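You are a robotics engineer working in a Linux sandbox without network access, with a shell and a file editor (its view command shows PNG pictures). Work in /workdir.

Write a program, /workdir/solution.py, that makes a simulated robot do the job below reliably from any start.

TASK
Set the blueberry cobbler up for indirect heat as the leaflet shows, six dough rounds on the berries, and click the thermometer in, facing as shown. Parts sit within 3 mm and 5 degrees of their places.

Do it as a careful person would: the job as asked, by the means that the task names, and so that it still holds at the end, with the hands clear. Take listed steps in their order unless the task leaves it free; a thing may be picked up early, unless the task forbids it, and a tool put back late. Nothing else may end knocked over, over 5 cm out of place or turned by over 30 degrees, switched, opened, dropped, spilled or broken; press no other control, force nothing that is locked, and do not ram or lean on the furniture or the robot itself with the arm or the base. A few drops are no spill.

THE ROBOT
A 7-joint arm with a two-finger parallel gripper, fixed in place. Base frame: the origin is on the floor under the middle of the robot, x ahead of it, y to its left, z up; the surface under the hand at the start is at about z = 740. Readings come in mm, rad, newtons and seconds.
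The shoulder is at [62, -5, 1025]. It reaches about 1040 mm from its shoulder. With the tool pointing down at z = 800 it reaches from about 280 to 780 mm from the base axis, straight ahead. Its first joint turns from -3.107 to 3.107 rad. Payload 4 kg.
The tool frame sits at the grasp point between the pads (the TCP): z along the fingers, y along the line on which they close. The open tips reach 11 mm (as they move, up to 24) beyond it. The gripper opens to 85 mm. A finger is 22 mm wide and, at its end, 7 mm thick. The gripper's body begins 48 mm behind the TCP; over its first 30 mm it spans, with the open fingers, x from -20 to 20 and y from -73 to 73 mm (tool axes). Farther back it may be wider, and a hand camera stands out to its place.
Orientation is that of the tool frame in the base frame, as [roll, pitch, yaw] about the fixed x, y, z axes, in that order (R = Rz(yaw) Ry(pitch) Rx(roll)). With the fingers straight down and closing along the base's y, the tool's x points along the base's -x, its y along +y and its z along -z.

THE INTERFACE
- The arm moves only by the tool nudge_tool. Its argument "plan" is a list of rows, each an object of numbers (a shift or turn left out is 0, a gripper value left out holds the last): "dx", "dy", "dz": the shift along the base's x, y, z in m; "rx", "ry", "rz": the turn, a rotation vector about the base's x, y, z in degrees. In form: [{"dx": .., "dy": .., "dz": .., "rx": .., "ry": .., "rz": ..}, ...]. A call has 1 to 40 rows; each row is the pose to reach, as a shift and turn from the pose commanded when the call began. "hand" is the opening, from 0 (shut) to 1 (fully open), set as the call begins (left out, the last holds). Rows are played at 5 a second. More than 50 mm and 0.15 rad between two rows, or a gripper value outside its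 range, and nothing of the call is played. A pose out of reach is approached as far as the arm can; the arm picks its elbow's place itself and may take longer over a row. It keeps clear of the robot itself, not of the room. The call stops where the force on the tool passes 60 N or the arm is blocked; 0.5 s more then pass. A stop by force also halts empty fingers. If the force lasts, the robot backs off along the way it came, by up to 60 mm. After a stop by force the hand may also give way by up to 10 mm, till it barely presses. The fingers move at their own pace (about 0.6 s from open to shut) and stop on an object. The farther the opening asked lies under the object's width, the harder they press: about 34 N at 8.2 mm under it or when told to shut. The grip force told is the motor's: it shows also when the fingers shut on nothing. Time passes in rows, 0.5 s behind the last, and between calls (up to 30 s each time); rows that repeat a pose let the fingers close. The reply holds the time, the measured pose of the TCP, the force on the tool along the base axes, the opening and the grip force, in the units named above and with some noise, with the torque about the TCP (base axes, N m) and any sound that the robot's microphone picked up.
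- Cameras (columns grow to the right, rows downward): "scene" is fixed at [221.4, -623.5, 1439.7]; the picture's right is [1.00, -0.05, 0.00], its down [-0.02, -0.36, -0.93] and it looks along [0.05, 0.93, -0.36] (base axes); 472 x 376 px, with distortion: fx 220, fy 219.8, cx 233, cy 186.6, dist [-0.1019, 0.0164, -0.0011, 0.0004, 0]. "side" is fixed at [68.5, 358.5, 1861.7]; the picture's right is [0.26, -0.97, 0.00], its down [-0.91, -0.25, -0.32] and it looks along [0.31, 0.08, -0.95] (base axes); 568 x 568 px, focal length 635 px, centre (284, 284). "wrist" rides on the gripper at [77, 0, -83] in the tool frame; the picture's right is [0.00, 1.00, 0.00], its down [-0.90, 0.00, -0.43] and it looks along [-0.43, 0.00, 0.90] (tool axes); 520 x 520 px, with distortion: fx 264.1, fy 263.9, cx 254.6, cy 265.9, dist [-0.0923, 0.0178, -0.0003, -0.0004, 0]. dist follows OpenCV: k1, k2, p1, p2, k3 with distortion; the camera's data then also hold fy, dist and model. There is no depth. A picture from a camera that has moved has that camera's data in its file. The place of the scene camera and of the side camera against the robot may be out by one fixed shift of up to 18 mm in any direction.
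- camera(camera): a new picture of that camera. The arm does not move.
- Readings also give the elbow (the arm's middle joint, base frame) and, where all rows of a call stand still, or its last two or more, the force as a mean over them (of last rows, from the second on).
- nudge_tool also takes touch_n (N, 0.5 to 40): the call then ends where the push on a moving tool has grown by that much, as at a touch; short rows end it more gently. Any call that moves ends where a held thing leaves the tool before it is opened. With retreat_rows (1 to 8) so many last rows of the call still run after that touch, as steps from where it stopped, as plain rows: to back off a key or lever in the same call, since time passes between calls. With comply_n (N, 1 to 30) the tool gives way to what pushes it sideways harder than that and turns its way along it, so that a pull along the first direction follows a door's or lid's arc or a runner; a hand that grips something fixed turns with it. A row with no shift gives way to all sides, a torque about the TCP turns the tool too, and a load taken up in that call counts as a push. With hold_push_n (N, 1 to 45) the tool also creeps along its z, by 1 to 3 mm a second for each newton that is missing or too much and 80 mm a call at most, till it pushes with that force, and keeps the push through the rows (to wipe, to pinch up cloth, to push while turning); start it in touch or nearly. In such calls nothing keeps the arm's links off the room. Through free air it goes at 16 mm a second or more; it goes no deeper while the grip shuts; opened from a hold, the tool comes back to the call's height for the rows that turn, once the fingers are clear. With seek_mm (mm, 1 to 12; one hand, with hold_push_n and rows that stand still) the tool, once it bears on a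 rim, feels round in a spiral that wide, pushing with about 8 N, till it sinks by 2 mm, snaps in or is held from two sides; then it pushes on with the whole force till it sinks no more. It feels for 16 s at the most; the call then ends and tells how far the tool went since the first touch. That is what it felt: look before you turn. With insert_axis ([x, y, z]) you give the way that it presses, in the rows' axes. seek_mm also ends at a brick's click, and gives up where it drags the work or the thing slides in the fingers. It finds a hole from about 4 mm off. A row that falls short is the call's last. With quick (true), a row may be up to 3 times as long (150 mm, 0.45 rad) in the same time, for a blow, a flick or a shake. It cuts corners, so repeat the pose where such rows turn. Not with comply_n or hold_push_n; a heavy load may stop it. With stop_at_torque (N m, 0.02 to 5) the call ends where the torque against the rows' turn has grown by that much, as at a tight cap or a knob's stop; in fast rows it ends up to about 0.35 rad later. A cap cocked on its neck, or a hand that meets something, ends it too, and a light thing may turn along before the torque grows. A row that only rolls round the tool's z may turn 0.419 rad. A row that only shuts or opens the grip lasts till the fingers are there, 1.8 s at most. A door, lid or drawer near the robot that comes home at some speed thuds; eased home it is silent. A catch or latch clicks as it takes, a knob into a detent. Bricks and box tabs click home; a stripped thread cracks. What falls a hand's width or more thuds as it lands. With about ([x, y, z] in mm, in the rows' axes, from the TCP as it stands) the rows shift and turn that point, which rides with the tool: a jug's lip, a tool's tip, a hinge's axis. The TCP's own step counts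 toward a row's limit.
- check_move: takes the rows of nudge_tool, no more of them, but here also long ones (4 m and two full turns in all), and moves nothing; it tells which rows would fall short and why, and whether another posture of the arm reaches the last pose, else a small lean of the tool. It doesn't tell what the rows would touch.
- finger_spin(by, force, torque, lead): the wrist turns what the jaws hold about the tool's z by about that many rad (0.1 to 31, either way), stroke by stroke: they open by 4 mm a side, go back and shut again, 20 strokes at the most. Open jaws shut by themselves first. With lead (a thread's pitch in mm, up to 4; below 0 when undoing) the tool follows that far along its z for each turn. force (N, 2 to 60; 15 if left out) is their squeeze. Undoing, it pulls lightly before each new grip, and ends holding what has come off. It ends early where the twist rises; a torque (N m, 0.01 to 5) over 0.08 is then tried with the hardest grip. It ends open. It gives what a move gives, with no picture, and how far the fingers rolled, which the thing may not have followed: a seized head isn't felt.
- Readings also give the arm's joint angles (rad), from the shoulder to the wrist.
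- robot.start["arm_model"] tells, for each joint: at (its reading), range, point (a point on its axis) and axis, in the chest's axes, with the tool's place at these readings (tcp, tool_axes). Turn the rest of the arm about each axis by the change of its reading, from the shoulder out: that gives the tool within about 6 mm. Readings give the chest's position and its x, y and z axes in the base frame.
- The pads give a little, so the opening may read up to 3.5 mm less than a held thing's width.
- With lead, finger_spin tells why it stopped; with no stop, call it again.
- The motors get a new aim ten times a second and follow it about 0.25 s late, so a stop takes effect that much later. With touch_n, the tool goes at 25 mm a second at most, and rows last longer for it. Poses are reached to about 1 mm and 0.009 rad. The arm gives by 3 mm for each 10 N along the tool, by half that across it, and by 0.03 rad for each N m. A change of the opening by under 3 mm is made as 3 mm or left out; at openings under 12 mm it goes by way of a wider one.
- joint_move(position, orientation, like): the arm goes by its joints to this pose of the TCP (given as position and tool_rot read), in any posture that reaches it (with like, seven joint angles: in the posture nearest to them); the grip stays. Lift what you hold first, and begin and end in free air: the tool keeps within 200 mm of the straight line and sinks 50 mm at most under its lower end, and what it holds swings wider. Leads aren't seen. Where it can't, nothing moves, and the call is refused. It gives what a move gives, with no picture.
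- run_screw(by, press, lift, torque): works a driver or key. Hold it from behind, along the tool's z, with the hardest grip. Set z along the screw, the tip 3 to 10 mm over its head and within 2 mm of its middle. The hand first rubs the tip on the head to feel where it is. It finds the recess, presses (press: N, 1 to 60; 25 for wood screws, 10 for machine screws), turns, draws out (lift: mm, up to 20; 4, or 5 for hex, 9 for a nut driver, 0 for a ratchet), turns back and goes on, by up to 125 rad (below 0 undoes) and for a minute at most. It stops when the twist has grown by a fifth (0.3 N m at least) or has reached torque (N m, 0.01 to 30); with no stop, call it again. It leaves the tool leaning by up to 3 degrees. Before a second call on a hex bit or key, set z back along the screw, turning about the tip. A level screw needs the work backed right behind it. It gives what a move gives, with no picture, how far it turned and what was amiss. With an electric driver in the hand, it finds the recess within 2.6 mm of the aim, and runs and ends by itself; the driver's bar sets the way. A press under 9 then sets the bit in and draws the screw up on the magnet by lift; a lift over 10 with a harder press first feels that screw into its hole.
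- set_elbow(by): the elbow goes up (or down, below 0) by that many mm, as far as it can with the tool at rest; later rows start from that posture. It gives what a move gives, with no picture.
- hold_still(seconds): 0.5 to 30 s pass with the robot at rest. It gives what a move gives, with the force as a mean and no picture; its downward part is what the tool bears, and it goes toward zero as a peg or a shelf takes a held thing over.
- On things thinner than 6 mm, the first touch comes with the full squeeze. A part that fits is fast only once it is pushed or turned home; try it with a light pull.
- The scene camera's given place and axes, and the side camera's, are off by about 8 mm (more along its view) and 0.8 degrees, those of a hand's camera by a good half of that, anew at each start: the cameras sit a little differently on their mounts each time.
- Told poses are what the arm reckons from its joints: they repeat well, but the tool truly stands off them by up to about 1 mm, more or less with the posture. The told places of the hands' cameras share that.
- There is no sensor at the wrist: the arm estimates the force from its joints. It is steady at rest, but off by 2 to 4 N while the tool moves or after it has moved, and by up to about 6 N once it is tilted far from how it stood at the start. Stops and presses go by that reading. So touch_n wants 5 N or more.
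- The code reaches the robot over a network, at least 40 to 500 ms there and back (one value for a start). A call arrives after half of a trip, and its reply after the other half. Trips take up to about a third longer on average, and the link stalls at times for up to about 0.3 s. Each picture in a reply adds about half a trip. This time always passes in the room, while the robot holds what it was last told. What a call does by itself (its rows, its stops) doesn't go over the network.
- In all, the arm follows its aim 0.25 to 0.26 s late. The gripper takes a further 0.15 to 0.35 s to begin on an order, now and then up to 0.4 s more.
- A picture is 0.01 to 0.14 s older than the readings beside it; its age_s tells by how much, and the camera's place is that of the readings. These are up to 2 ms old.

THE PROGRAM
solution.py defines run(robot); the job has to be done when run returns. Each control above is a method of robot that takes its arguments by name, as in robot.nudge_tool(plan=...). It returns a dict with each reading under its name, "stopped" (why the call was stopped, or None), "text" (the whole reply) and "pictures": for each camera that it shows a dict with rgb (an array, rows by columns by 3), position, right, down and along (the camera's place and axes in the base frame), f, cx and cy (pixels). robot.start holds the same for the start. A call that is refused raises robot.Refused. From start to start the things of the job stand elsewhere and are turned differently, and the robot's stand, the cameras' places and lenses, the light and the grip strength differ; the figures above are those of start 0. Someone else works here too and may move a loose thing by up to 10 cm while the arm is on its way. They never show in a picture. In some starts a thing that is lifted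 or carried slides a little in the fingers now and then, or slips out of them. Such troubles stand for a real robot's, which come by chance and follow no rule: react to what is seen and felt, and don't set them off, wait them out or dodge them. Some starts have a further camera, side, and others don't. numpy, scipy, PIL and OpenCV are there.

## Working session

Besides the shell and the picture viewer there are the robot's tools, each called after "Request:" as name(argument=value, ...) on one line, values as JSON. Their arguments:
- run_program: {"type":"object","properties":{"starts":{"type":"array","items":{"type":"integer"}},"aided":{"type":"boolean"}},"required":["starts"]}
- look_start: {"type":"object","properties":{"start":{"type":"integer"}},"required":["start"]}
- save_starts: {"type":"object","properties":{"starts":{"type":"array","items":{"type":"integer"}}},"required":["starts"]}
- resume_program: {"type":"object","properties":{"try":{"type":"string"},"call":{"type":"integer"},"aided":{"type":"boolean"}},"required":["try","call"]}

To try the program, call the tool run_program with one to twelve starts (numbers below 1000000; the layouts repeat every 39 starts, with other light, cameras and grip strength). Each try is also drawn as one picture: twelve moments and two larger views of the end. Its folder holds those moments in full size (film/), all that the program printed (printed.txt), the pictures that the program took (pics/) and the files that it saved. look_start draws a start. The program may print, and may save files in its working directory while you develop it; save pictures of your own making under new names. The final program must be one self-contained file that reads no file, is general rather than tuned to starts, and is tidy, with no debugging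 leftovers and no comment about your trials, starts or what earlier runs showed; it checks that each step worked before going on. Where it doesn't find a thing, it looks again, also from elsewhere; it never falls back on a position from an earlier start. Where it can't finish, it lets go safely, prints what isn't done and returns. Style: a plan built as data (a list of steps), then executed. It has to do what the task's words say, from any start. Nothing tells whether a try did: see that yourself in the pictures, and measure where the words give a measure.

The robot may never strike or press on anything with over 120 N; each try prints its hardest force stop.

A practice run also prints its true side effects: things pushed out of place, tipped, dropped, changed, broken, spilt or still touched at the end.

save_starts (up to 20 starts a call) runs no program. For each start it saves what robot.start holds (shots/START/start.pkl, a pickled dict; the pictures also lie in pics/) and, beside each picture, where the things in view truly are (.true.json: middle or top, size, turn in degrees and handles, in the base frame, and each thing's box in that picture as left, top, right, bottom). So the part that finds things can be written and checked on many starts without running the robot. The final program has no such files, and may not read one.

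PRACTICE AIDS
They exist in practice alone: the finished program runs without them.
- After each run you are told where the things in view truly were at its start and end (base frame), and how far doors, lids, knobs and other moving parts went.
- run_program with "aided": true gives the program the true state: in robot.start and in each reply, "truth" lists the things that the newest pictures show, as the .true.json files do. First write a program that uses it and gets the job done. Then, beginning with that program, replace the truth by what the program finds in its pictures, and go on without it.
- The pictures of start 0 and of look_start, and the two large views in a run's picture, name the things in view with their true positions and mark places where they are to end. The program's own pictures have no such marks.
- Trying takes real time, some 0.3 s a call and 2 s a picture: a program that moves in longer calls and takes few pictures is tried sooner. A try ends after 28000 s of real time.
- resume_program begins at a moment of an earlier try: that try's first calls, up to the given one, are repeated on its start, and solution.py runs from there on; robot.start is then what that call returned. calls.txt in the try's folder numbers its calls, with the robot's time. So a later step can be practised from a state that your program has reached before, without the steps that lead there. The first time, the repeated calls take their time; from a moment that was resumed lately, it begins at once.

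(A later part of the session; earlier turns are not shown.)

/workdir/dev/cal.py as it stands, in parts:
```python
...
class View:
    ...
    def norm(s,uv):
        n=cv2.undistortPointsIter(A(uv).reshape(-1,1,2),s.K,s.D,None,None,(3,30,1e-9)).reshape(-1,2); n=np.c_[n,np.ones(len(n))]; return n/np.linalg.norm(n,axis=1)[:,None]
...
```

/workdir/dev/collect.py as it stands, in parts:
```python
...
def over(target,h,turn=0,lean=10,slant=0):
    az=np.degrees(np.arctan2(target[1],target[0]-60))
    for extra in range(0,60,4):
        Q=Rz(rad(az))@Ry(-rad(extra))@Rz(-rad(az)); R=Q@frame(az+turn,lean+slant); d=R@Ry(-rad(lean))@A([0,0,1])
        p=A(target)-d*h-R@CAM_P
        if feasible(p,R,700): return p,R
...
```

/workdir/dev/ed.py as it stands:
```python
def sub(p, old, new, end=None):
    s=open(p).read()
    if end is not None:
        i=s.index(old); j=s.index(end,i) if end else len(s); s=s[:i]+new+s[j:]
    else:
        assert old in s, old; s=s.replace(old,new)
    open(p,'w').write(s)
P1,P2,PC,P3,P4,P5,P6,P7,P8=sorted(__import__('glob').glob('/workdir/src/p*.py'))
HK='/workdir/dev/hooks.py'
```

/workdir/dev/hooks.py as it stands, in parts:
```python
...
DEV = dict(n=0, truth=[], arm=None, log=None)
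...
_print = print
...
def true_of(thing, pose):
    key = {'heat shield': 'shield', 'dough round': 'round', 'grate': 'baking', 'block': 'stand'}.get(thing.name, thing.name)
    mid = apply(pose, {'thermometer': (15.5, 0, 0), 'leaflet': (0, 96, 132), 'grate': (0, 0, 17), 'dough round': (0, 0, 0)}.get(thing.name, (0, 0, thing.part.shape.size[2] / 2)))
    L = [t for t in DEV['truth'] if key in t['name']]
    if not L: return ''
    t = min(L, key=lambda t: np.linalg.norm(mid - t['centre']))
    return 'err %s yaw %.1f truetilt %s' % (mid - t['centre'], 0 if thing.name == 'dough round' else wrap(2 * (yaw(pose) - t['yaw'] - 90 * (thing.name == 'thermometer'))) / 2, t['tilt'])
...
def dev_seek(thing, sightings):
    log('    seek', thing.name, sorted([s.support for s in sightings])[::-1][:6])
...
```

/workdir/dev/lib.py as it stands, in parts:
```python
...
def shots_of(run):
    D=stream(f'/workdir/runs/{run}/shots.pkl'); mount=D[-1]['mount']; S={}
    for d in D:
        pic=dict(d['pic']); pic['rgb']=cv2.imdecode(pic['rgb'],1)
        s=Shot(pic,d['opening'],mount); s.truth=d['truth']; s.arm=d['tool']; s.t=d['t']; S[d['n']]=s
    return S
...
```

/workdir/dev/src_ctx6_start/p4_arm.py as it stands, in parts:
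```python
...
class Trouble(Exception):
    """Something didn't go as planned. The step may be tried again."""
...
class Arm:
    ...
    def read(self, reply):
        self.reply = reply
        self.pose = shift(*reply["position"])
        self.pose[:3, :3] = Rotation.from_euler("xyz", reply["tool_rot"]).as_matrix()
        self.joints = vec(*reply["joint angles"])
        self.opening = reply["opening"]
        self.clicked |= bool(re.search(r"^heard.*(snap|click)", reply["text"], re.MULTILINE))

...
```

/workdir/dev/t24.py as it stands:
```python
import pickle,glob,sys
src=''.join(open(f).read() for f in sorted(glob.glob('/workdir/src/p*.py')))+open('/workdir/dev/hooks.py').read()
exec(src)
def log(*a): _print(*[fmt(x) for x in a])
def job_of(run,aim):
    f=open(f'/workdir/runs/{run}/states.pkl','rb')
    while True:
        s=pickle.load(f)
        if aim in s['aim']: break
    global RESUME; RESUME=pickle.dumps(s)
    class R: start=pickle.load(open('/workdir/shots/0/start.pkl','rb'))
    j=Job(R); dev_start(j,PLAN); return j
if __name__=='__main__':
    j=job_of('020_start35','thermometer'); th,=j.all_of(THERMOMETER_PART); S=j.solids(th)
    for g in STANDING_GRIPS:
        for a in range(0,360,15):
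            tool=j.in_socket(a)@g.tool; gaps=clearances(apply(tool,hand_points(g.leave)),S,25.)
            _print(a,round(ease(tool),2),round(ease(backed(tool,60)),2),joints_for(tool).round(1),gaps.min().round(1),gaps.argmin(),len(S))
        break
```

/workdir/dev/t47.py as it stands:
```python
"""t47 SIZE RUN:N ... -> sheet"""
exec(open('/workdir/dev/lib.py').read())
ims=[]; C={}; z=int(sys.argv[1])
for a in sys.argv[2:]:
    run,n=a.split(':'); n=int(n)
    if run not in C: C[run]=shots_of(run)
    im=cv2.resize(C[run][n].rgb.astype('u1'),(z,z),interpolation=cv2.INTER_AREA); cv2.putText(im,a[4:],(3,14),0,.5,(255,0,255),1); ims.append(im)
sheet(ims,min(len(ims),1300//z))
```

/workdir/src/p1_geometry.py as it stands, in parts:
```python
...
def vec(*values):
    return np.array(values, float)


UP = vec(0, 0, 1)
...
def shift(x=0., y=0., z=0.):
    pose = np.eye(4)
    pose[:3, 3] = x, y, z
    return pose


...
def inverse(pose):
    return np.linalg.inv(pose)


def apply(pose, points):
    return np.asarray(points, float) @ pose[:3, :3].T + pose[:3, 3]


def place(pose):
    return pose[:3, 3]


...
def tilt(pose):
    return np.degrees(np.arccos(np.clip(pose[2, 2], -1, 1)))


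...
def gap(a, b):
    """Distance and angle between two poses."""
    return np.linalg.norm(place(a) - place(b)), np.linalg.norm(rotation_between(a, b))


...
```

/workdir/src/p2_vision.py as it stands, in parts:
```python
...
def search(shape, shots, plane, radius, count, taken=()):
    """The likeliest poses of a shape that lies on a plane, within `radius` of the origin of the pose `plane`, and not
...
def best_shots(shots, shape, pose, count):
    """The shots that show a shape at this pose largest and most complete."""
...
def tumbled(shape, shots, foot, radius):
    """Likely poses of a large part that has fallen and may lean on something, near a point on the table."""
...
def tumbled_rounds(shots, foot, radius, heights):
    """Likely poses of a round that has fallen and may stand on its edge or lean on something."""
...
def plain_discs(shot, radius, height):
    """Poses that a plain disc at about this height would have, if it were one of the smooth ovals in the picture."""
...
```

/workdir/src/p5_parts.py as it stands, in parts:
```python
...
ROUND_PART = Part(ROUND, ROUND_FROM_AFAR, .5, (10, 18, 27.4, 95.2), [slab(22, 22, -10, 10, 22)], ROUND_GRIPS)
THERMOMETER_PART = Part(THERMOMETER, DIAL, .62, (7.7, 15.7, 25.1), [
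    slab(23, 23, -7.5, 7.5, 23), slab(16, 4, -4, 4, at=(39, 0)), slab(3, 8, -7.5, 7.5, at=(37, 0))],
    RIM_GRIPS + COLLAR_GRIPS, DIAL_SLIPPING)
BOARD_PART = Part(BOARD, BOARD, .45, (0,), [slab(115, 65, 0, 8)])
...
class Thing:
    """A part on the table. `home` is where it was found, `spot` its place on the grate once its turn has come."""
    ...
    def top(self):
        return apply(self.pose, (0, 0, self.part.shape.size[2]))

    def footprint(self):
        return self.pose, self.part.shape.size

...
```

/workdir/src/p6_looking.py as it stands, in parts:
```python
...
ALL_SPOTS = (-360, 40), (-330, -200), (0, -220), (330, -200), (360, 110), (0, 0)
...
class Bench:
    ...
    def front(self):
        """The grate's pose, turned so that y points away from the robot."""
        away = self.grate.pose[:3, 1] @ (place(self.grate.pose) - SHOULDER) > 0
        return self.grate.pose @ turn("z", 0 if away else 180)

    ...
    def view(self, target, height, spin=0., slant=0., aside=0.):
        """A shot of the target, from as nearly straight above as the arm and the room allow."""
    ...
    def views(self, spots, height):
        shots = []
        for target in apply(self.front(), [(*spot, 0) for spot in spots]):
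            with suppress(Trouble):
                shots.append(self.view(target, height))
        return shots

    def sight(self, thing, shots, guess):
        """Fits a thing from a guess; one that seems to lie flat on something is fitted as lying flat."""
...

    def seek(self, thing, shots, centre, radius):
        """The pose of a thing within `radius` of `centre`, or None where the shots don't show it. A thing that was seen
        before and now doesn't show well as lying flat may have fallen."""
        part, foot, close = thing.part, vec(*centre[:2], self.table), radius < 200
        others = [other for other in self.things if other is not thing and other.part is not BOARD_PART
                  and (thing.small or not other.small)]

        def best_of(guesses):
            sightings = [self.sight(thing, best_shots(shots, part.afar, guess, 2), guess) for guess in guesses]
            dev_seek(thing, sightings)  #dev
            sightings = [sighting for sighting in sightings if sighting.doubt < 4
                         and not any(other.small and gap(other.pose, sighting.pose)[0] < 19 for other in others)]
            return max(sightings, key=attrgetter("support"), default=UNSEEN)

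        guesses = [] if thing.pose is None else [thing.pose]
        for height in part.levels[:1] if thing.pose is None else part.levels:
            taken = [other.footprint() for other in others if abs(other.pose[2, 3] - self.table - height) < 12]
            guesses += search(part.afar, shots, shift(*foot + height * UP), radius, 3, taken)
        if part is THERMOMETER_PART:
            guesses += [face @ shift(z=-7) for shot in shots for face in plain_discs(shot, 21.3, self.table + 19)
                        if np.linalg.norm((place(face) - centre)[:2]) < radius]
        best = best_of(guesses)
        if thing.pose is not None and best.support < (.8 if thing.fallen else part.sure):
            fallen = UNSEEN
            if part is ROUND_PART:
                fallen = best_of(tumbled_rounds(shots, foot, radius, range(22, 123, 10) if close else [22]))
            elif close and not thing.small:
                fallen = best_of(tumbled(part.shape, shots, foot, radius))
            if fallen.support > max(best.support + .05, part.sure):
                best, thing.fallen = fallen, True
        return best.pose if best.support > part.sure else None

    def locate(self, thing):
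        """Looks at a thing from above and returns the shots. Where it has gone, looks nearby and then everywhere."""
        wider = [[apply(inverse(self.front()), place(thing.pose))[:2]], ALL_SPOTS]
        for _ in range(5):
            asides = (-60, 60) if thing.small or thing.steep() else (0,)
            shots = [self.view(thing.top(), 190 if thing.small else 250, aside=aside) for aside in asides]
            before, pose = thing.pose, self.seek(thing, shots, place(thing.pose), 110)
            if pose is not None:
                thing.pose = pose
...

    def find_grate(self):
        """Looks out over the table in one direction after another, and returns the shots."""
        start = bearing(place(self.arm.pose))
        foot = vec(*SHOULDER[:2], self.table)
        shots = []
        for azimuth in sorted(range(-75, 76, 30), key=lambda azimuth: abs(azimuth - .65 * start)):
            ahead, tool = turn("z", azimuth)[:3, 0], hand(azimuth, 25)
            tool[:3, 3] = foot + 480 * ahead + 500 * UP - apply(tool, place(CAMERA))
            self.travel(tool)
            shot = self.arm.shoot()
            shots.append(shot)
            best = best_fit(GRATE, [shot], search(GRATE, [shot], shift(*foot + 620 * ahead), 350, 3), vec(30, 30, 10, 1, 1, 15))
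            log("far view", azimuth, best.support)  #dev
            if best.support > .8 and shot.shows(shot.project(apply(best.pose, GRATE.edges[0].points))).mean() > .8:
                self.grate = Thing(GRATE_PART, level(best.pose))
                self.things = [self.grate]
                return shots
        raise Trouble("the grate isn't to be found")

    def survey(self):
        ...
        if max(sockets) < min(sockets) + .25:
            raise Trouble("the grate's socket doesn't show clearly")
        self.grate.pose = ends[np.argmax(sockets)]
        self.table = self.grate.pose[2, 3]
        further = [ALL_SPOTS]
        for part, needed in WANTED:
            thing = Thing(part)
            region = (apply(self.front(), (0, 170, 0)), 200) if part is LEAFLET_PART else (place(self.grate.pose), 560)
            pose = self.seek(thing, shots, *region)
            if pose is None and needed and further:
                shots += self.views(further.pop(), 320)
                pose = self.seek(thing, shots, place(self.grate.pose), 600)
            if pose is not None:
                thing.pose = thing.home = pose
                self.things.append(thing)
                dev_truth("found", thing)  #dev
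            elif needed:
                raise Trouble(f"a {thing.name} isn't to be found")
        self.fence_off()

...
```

View /workdir/dev/v2.png

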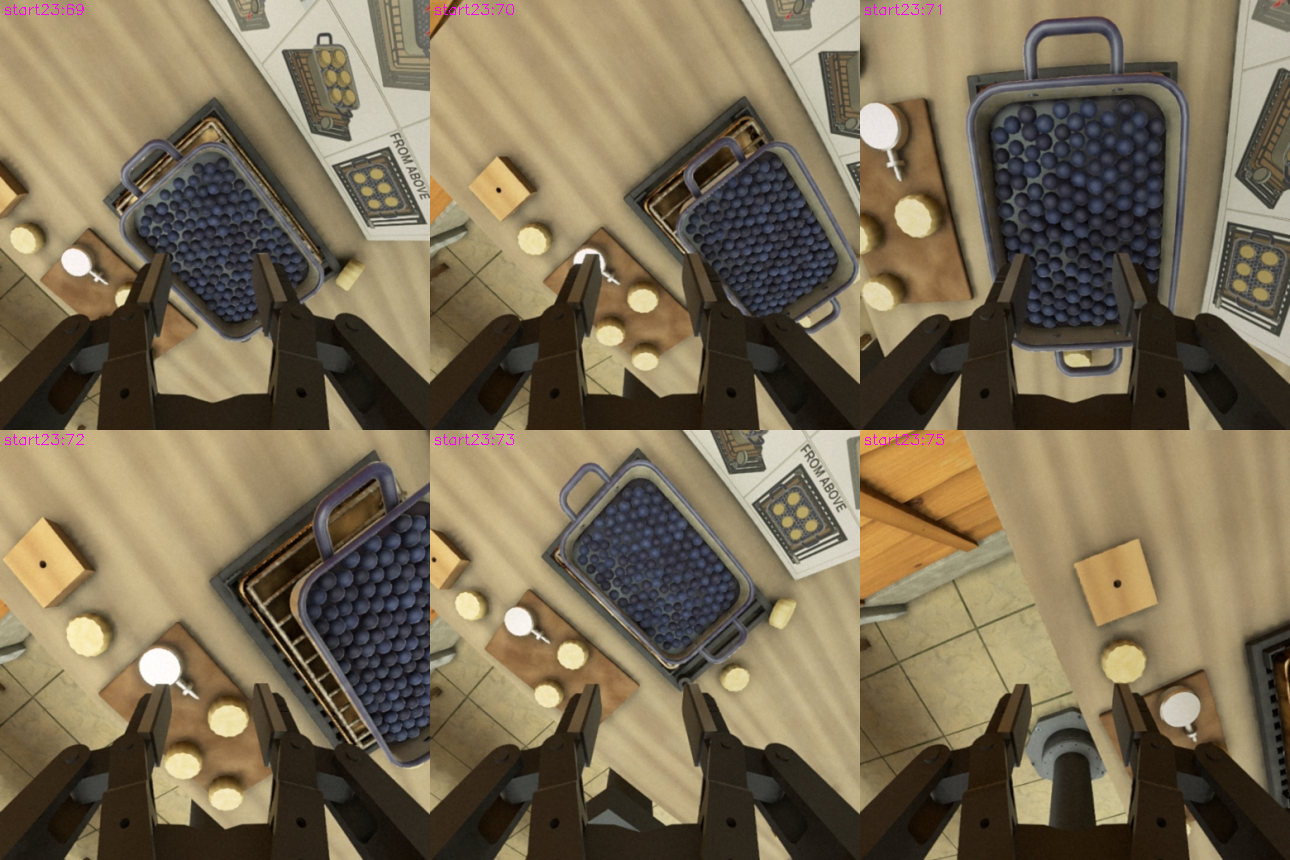

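```bash
cd /workdir && cat > dev/x.py <<'E'
exec(open('/workdir/dev/ed.py').read())
sub(P6,'    def seek(self','''    def seek(self, thing, shots, centre, radius):
        """The poses within `radius` of `centre` at which the shots seem to show a thing, the likeliest first. A thing
        that was seen before and now doesn't show well as lying flat may have fallen."""
        part, foot, close = thing.part, vec(*centre[:2], self.table), radius < 200
        others = [other for other in self.things if other is not thing and other.part is not BOARD_PART
                  and (thing.small or not other.small)]

        def vacant(pose):
            return not any(other.small and gap(other.pose, pose)[0] < 19 for other in others)

        def sighted(guesses, handicap=0.):
            found = [self.sight(thing, best_shots(shots, part.afar, guess, 2), guess) for guess in filter(vacant, guesses)]
            dev_seek(thing, found)  #dev
            return [(support - handicap, pose) for pose, support, doubt in found
                    if support - handicap > part.sure and doubt < 4 and vacant(pose)]

        guesses = [] if thing.pose is None else [thing.pose]
        for height in part.levels[:1] if thing.pose is None else part.levels:
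            taken = [other.footprint() for other in others if abs(other.pose[2, 3] - self.table - height) < 12]
            guesses += search(part.afar, shots, shift(*foot + height * UP), radius, 3, taken)
        if part is THERMOMETER_PART:
            guesses += [face @ shift(z=-7) for shot in shots for face in plain_discs(shot, 21.3, self.table + 19)
                        if np.linalg.norm((place(face) - centre)[:2]) < radius]
        sightings = sighted(guesses)
        if thing.pose is not None and all(thing.fallen and support < .8 for support, _ in sightings):
            if part is ROUND_PART:
                sightings += sighted(tumbled_rounds(shots, foot, radius, range(22, 123, 10) if close else [22]), .05)
            elif close and not thing.small:
                sightings += sighted(tumbled(part.shape, shots, foot, radius), .05)
        poses = []
        for _, pose in sorted(sightings, key=itemgetter(0), reverse=True):
            if all(gap(pose, better)[0] > 60 for better in poses):
                poses.append(pose)
        return poses

    def whereabouts(self, thing):
        """Poses to look for a thing at: where it was, and then where it seems to be from higher up and from all over."""
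        yield thing.pose
        for spots in [apply(inverse(self.front()), place(thing.pose))[:2]], ALL_SPOTS:
            yield from self.seek(thing, self.views(spots, 340), place(self.grate.pose), 600)[:3]

    def locate(self, thing):
        """Finds a thing, measures it from close above, and returns those shots."""
        for guess in self.whereabouts(thing):
            for _ in range(3):
                stereo = thing.small or tilt(guess) > 6
                shots = [self.view(Thing(thing.part, guess).top(), 190 if thing.small else 250, aside=aside)
                         for aside in ((-60, 60) if stereo else (0,))]
                poses = self.seek(thing, shots, place(guess), 110)
                if not poses:
                    break
                if gap(poses[0], guess)[0] < 30 and (stereo or tilt(poses[0]) < 6):
                    thing.pose = poses[0]
                    return shots
                guess = thing.pose = poses[0]
        raise Trouble(f"the {thing.name} isn't to be found")

''','    def find_grate')
sub(P6,'''            pose = self.seek(thing, shots, *region)
            if pose is None and needed and further:
                shots += self.views(further.pop(), 320)
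                pose = self.seek(thing, shots, place(self.grate.pose), 600)
            if pose is not None:
                thing.pose = thing.home = pose
''','''            poses = self.seek(thing, shots, *region)
            if not poses and needed and further:
                shots += self.views(further.pop(), 320)
                poses = self.seek(thing, shots, place(self.grate.pose), 600)
            if poses:
                thing.pose = thing.home = poses[0]
''')
E
python3 dev/x.py; cat > dev/t61.py <<'E'
"""t61 RUN AIM NAME 'shots' [radius]: seek offline. Things other than NAME nearest to the loss are taken from the state"""
import sys,time; A=sys.argv[1:]
exec(open('/workdir/dev/lib.py').read()); exec(open('/workdir/dev/t24.py').read().split("if __name__")[0])
run,aim,name=A[:3]; S=shots_of(run); j=job_of(run,aim); sh=[S[int(n)] for n in A[3].split()]; DEV['truth']=sh[-1].truth
old=run<'040'
for t in j.things:
    if old and t.part is ROUND_PART: t.pose=t.pose@shift(z=10)
L=[t for t in j.things if name in t.name and t.spot is None]
t=max(L,key=j.elbow_room); t.fallen=True
s=sh[-1]; c=place(j.grate.pose) if len(A)>4 else np.mean([x.eye+190*x.pose[:3,2] for x in sh],0)
if len(A)>5: t.pose=shift(*eval(A[5]))
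t0=time.time()
for p in j.seek(t,sh,c,float(A[4]) if len(A)>4 else 110): _print(place(p),round(tilt(p)),round(j.sight(t,best_shots(sh,t.part.afar,p,2),p).support,2),true_of(t,p))
_print(time.time()-t0)
E
python3 dev/t61.py 039_start23 "front middle" round "73" 600;python3 dev/t61.py 039_start23 "front middle" round "74 75 76 77 78 79" 600; python3 dev/t61.py 039_start23 "front middle" round "67 68";  python3 dev/t61.py 039_start23 "front middle" round "69 70"; python3 dev/t61.py 039_start23 "front middle" round "71 72"
```

```text
    seek dough round (0.73 0.68 0.40 0.38 0.38 0.35)
    seek dough round (0.82 0.75 0.75 0.75 0.67 0.66)
[542.8 630.8 782.3] 68 0.75 err [169.8 133.8  24.3] yaw 0.0 truetilt 0
2.095895290374756
    seek dough round (0.38 0.35 0.35 0.35 0.34 0.31)
    seek dough round (0.87 0.61 0.60 0.49 0.44 0.34)
3.1824772357940674
    seek dough round (0.34 0.34 0.33 0.29 0.27 0.25)
    seek dough round (0.84 0.62 0.52 0.51 0.49 0.48)
8.113836526870728
    seek dough round (0.34 0.32 0.28 0.28 0.26 0.26)
    seek dough round (0.52 0.51 0.50 0.49 0.49 0.48)
7.042718887329102
    seek dough round (0.28 0.26 0.24 0.23 0.23 0.22)
    seek dough round (0.61 0.59 0.58 0.56 0.56 0.55)
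[429.2 469.  761.8] 68 0.63 err [ 56.2 -28.    3.8] yaw 0.0 truetilt 0
6.278959512710571
```

```bash
cd /workdir && cat >> dev/t61.py <<'E'
E
sed -i 's/^t0=time.time()/def dev_seek(th,F):\n    for f in sorted(F,key=lambda f:-f.support)[:6]: _print("   ",round(f.support,2),round(f.doubt,1),place(f.pose),round(tilt(f.pose)),true_of(th,f.pose))\nt0=time.time()/' dev/t61.py; python3 dev/t61.py 039_start23 "front middle" round "73" 600;python3 dev/t61.py 039_start23 "front middle" round "74 75 76 77 78 79" 600;  python3 dev/t61.py 039_start23 "front middle" round "71 72"; python3 dev/t47.py 430 039_start23:74 039_start23:76 039_start23:77 039_start23:78 039_start23:79 039_start23:80
```

```text
    0.73 5.7 [533.  292.3 748.2] 4 err [ 0.  -0.7 -1.8] yaw 0.0 truetilt 0
    0.68 7.3 [302.2 662.3 743.1] 2 err [-5.8  3.3 -6.9] yaw 0.0 truetilt 0
    0.4 8.1 [646.  332.3 747.6] 17 err [ -2.   -0.7 -13.4] yaw 0.0 truetilt 134
    0.38 7.9 [643.7 334.3 754.5] 15 err [-4.3  1.3 -6.5] yaw 0.0 truetilt 134
    0.38 4.9 [725.4 442.1 767.2] 180 err [ 77.4 109.1   6.2] yaw 0.0 truetilt 134
    0.35 2.6 [534.4 597.4 835. ] 0 err [161.4 100.4  77. ] yaw 0.0 truetilt 0
    0.82 6.2 [645.1 336.7 765.5] 66 err [-2.9  3.7  4.5] yaw 0.0 truetilt 134
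    0.75 18.3 [341.6 731.2 764.1] 67 err [33.6 72.2 14.1] yaw 0.0 truetilt 0
    0.75 3.7 [542.8 630.8 782.3] 68 err [169.8 133.8  24.3] yaw 0.0 truetilt 0
    0.75 25.9 [344.  726.8 770.6] 58 err [36.  67.8 20.6] yaw 0.0 truetilt 0
    0.67 20.3 [707.8 368.2 772.5] 82 err [59.8 35.2 11.5] yaw 0.0 truetilt 134
    0.66 5.3 [721.2 408.8 782.9] 84 err [73.2 75.8 21.9] yaw 0.0 truetilt 134
[542.8 630.8 782.3] 68 0.75 err [169.8 133.8  24.3] yaw 0.0 truetilt 0
2.1576969623565674
    0.38 9.1 [234.4 417.3 746.9] 21 err [-68.6  15.3 -11.1] yaw 0.0 truetilt 0
    0.35 10.4 [ 67.1 488.7 768.1] 15 err [-226.9   10.7   10.1] yaw 0.0 truetilt 0
    0.35 7.9 [260.2 501.9 835. ] 180 err [-33.8  23.9  77. ] yaw 0.0 truetilt 0
    0.35 10.7 [ 65.  473.4 749.8] 0 err [-229.    -4.6   -8.2] yaw 0.0 truetilt 0
    0.34 10.5 [ 65.3 476.5 755.5] 8 err [-228.7   -1.5   -2.5] yaw 0.0 truetilt 0
    0.31 2.9 [179.8 539.  842.7] 8 err [-114.2   61.    84.7] yaw 0.0 truetilt 0
    0.87 13.2 [523.6 388.2 756.1] 56 err [-9.4 95.2  6.1] yaw 0.0 truetilt 0
    0.61 6.2 [255.1 535.5 741.1] 80 err [-38.9  57.5 -16.9] yaw 0.0 truetilt 0
    0.6 6.1 [256.8 544.5 751.5] 80 err [-37.2  66.5  -6.5] yaw 0.0 truetilt 0
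    0.49 9.9 [521.1 396.4 765. ] 66 err [-11.9 103.4  15. ] yaw 0.0 truetilt 0
    0.44 7.6 [498.  382.8 755.7] 49 err [-35.   89.8   5.7] yaw 0.0 truetilt 0
    0.34 11.9 [ 67.9 481.2 757.8] 0 err [-226.1    3.2   -0.2] yaw 0.0 truetilt 0
3.6662628650665283
    0.28 1.1 [445.4 449.3 767.2] 0 err [ 72.4 -47.7   9.2] yaw 0.0 truetilt 0
    0.26 1.2 [436.6 454.4 754.8] 12 err [ 63.6 -42.6  -3.2] yaw 0.0 truetilt 0
    0.24 1.0 [443.5 468.4 766.6] 9 err [ 70.5 -28.6   8.6] yaw 0.0 truetilt 0
    0.23 1.0 [435.3 470.9 755.1] 9 err [ 62.3 -26.1  -2.9] yaw 0.0 truetilt 0
    0.23 1.1 [434.7 487.1 754.5] 11 err [61.7 -9.9 -3.5] yaw 0.0 truetilt 0
    0.22 1.0 [420.5 596.7 745.7] 4 err [ 47.5  99.7 -12.3] yaw 0.0 truetilt 0
    0.61 0.8 [429.2 469.  761.8] 68 err [ 56.2 -28.    3.8] yaw 0.0 truetilt 0
    0.59 1.1 [426.9 454.5 760.3] 57 err [ 53.9 -42.5   2.3] yaw 0.0 truetilt 0
    0.58 1.1 [426.3 468.4 760.8] 56 err [ 53.3 -28.6   2.8] yaw 0.0 truetilt 0
    0.56 1.0 [436.6 470.5 780.7] 59 err [ 63.6 -26.5  22.7] yaw 0.0 truetilt 0
    0.56 1.0 [428.  482.8 758.4] 65 err [ 55.  -14.2   0.4] yaw 0.0 truetilt 0
    0.55 1.1 [428.9 484.1 762.9] 69 err [ 55.9 -12.9   4.9] yaw 0.0 truetilt 0
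[429.2 469.  761.8] 68 0.63 err [ 56.2 -28.    3.8] yaw 0.0 truetilt 0
7.313921213150024
```

View /workdir/dev/v2.png

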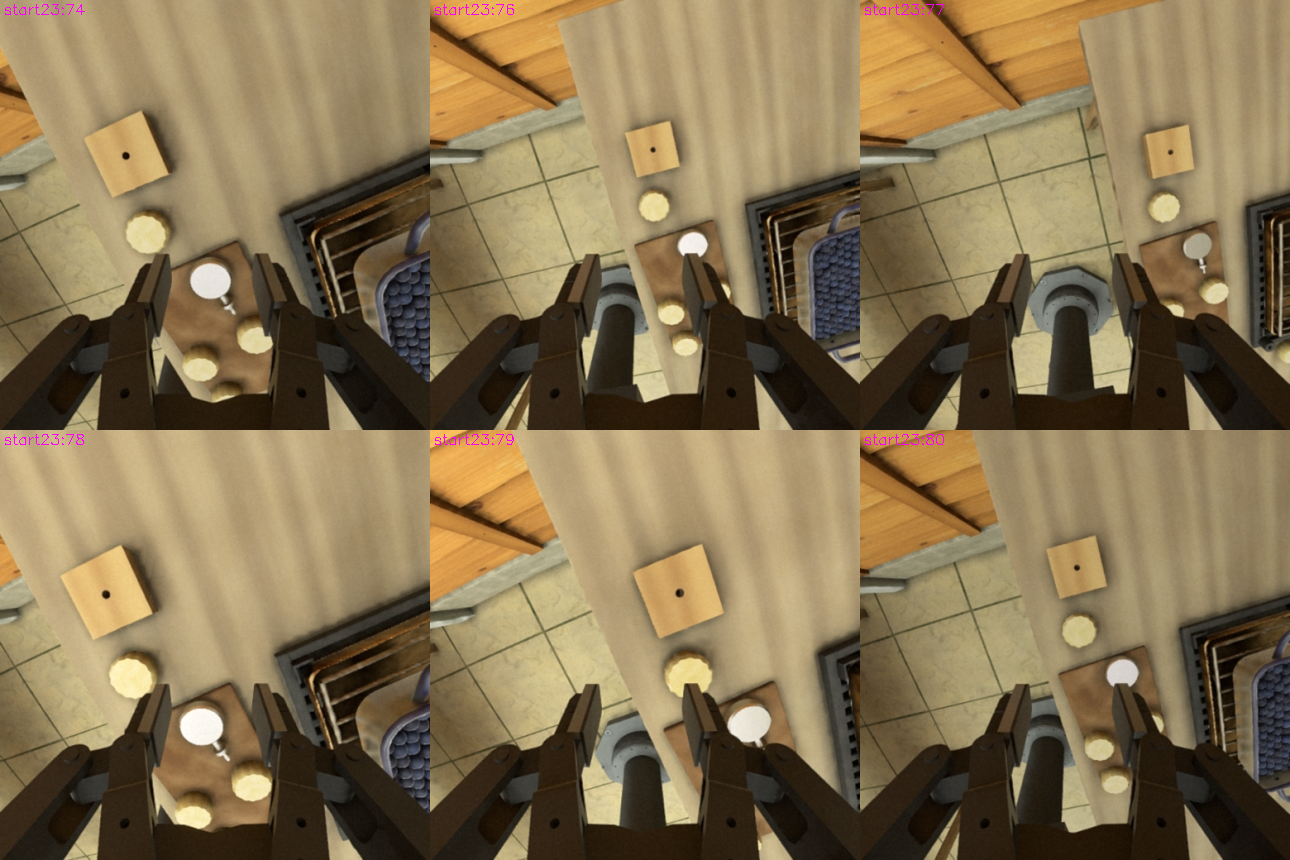

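```bash
cd /workdir && wc -l src/*.py && ls dev | head -100
```

```text
  162 src/p1_geometry.py
  501 src/p2_vision.py
   46 src/p2z_calib.py
   86 src/p3_room.py
   77 src/p4_arm.py
  111 src/p5_parts.py
  224 src/p6_looking.py
  518 src/p7_job.py
   42 src/p8_plan.py
 1767 total
a1.py
a2.py
a3.py
a4.py
base.py
cal.pkl
cal.py
collect.py
drops.py
e1.py
e2.py
e3.py
e4.py
e5.py
e6.py
e7.py
ed.py
holdfits.pkl
hooks.py
lib.py
mounts.pkl
o1
o2
ovl.py
rect.py
rep.py
sheet0.png
sheet12.png
sheet24.png
sheet36.png
src_ctx6_start
survey.py
t1.py
t10.py
t11.py
t12.py
t13.py
t14.py
t15.py
t16.py
t17.py
t18.py
t19.py
t2.py
t20.py
t21.py
t22.py
t23.py
t24.py
t25.py
t26.py
t27.py
t28.py
t29.py
t3.py
t30.py
t31.py
t32.py
t33.py
t34.py
t35.py
t36.py
t37.py
t38.py
t39.py
t4.py
t40.py
t41.py
t42.py
t43.py
t44.py
t45.py
t46.py
t47.py
t48.py
t49.py
t5.py
t50.py
t51.out
t51.py
t52.py
t53.py
t54.py
t55.py
t56.py
t57.py
t58.py
t59.py
t6.py
t60.py
t61.py
t7.py
t8.py
t9.py
v.png
v2.png
v3.png
v_031_start10.png
v_031_start6.png
v_031_start8.png
```

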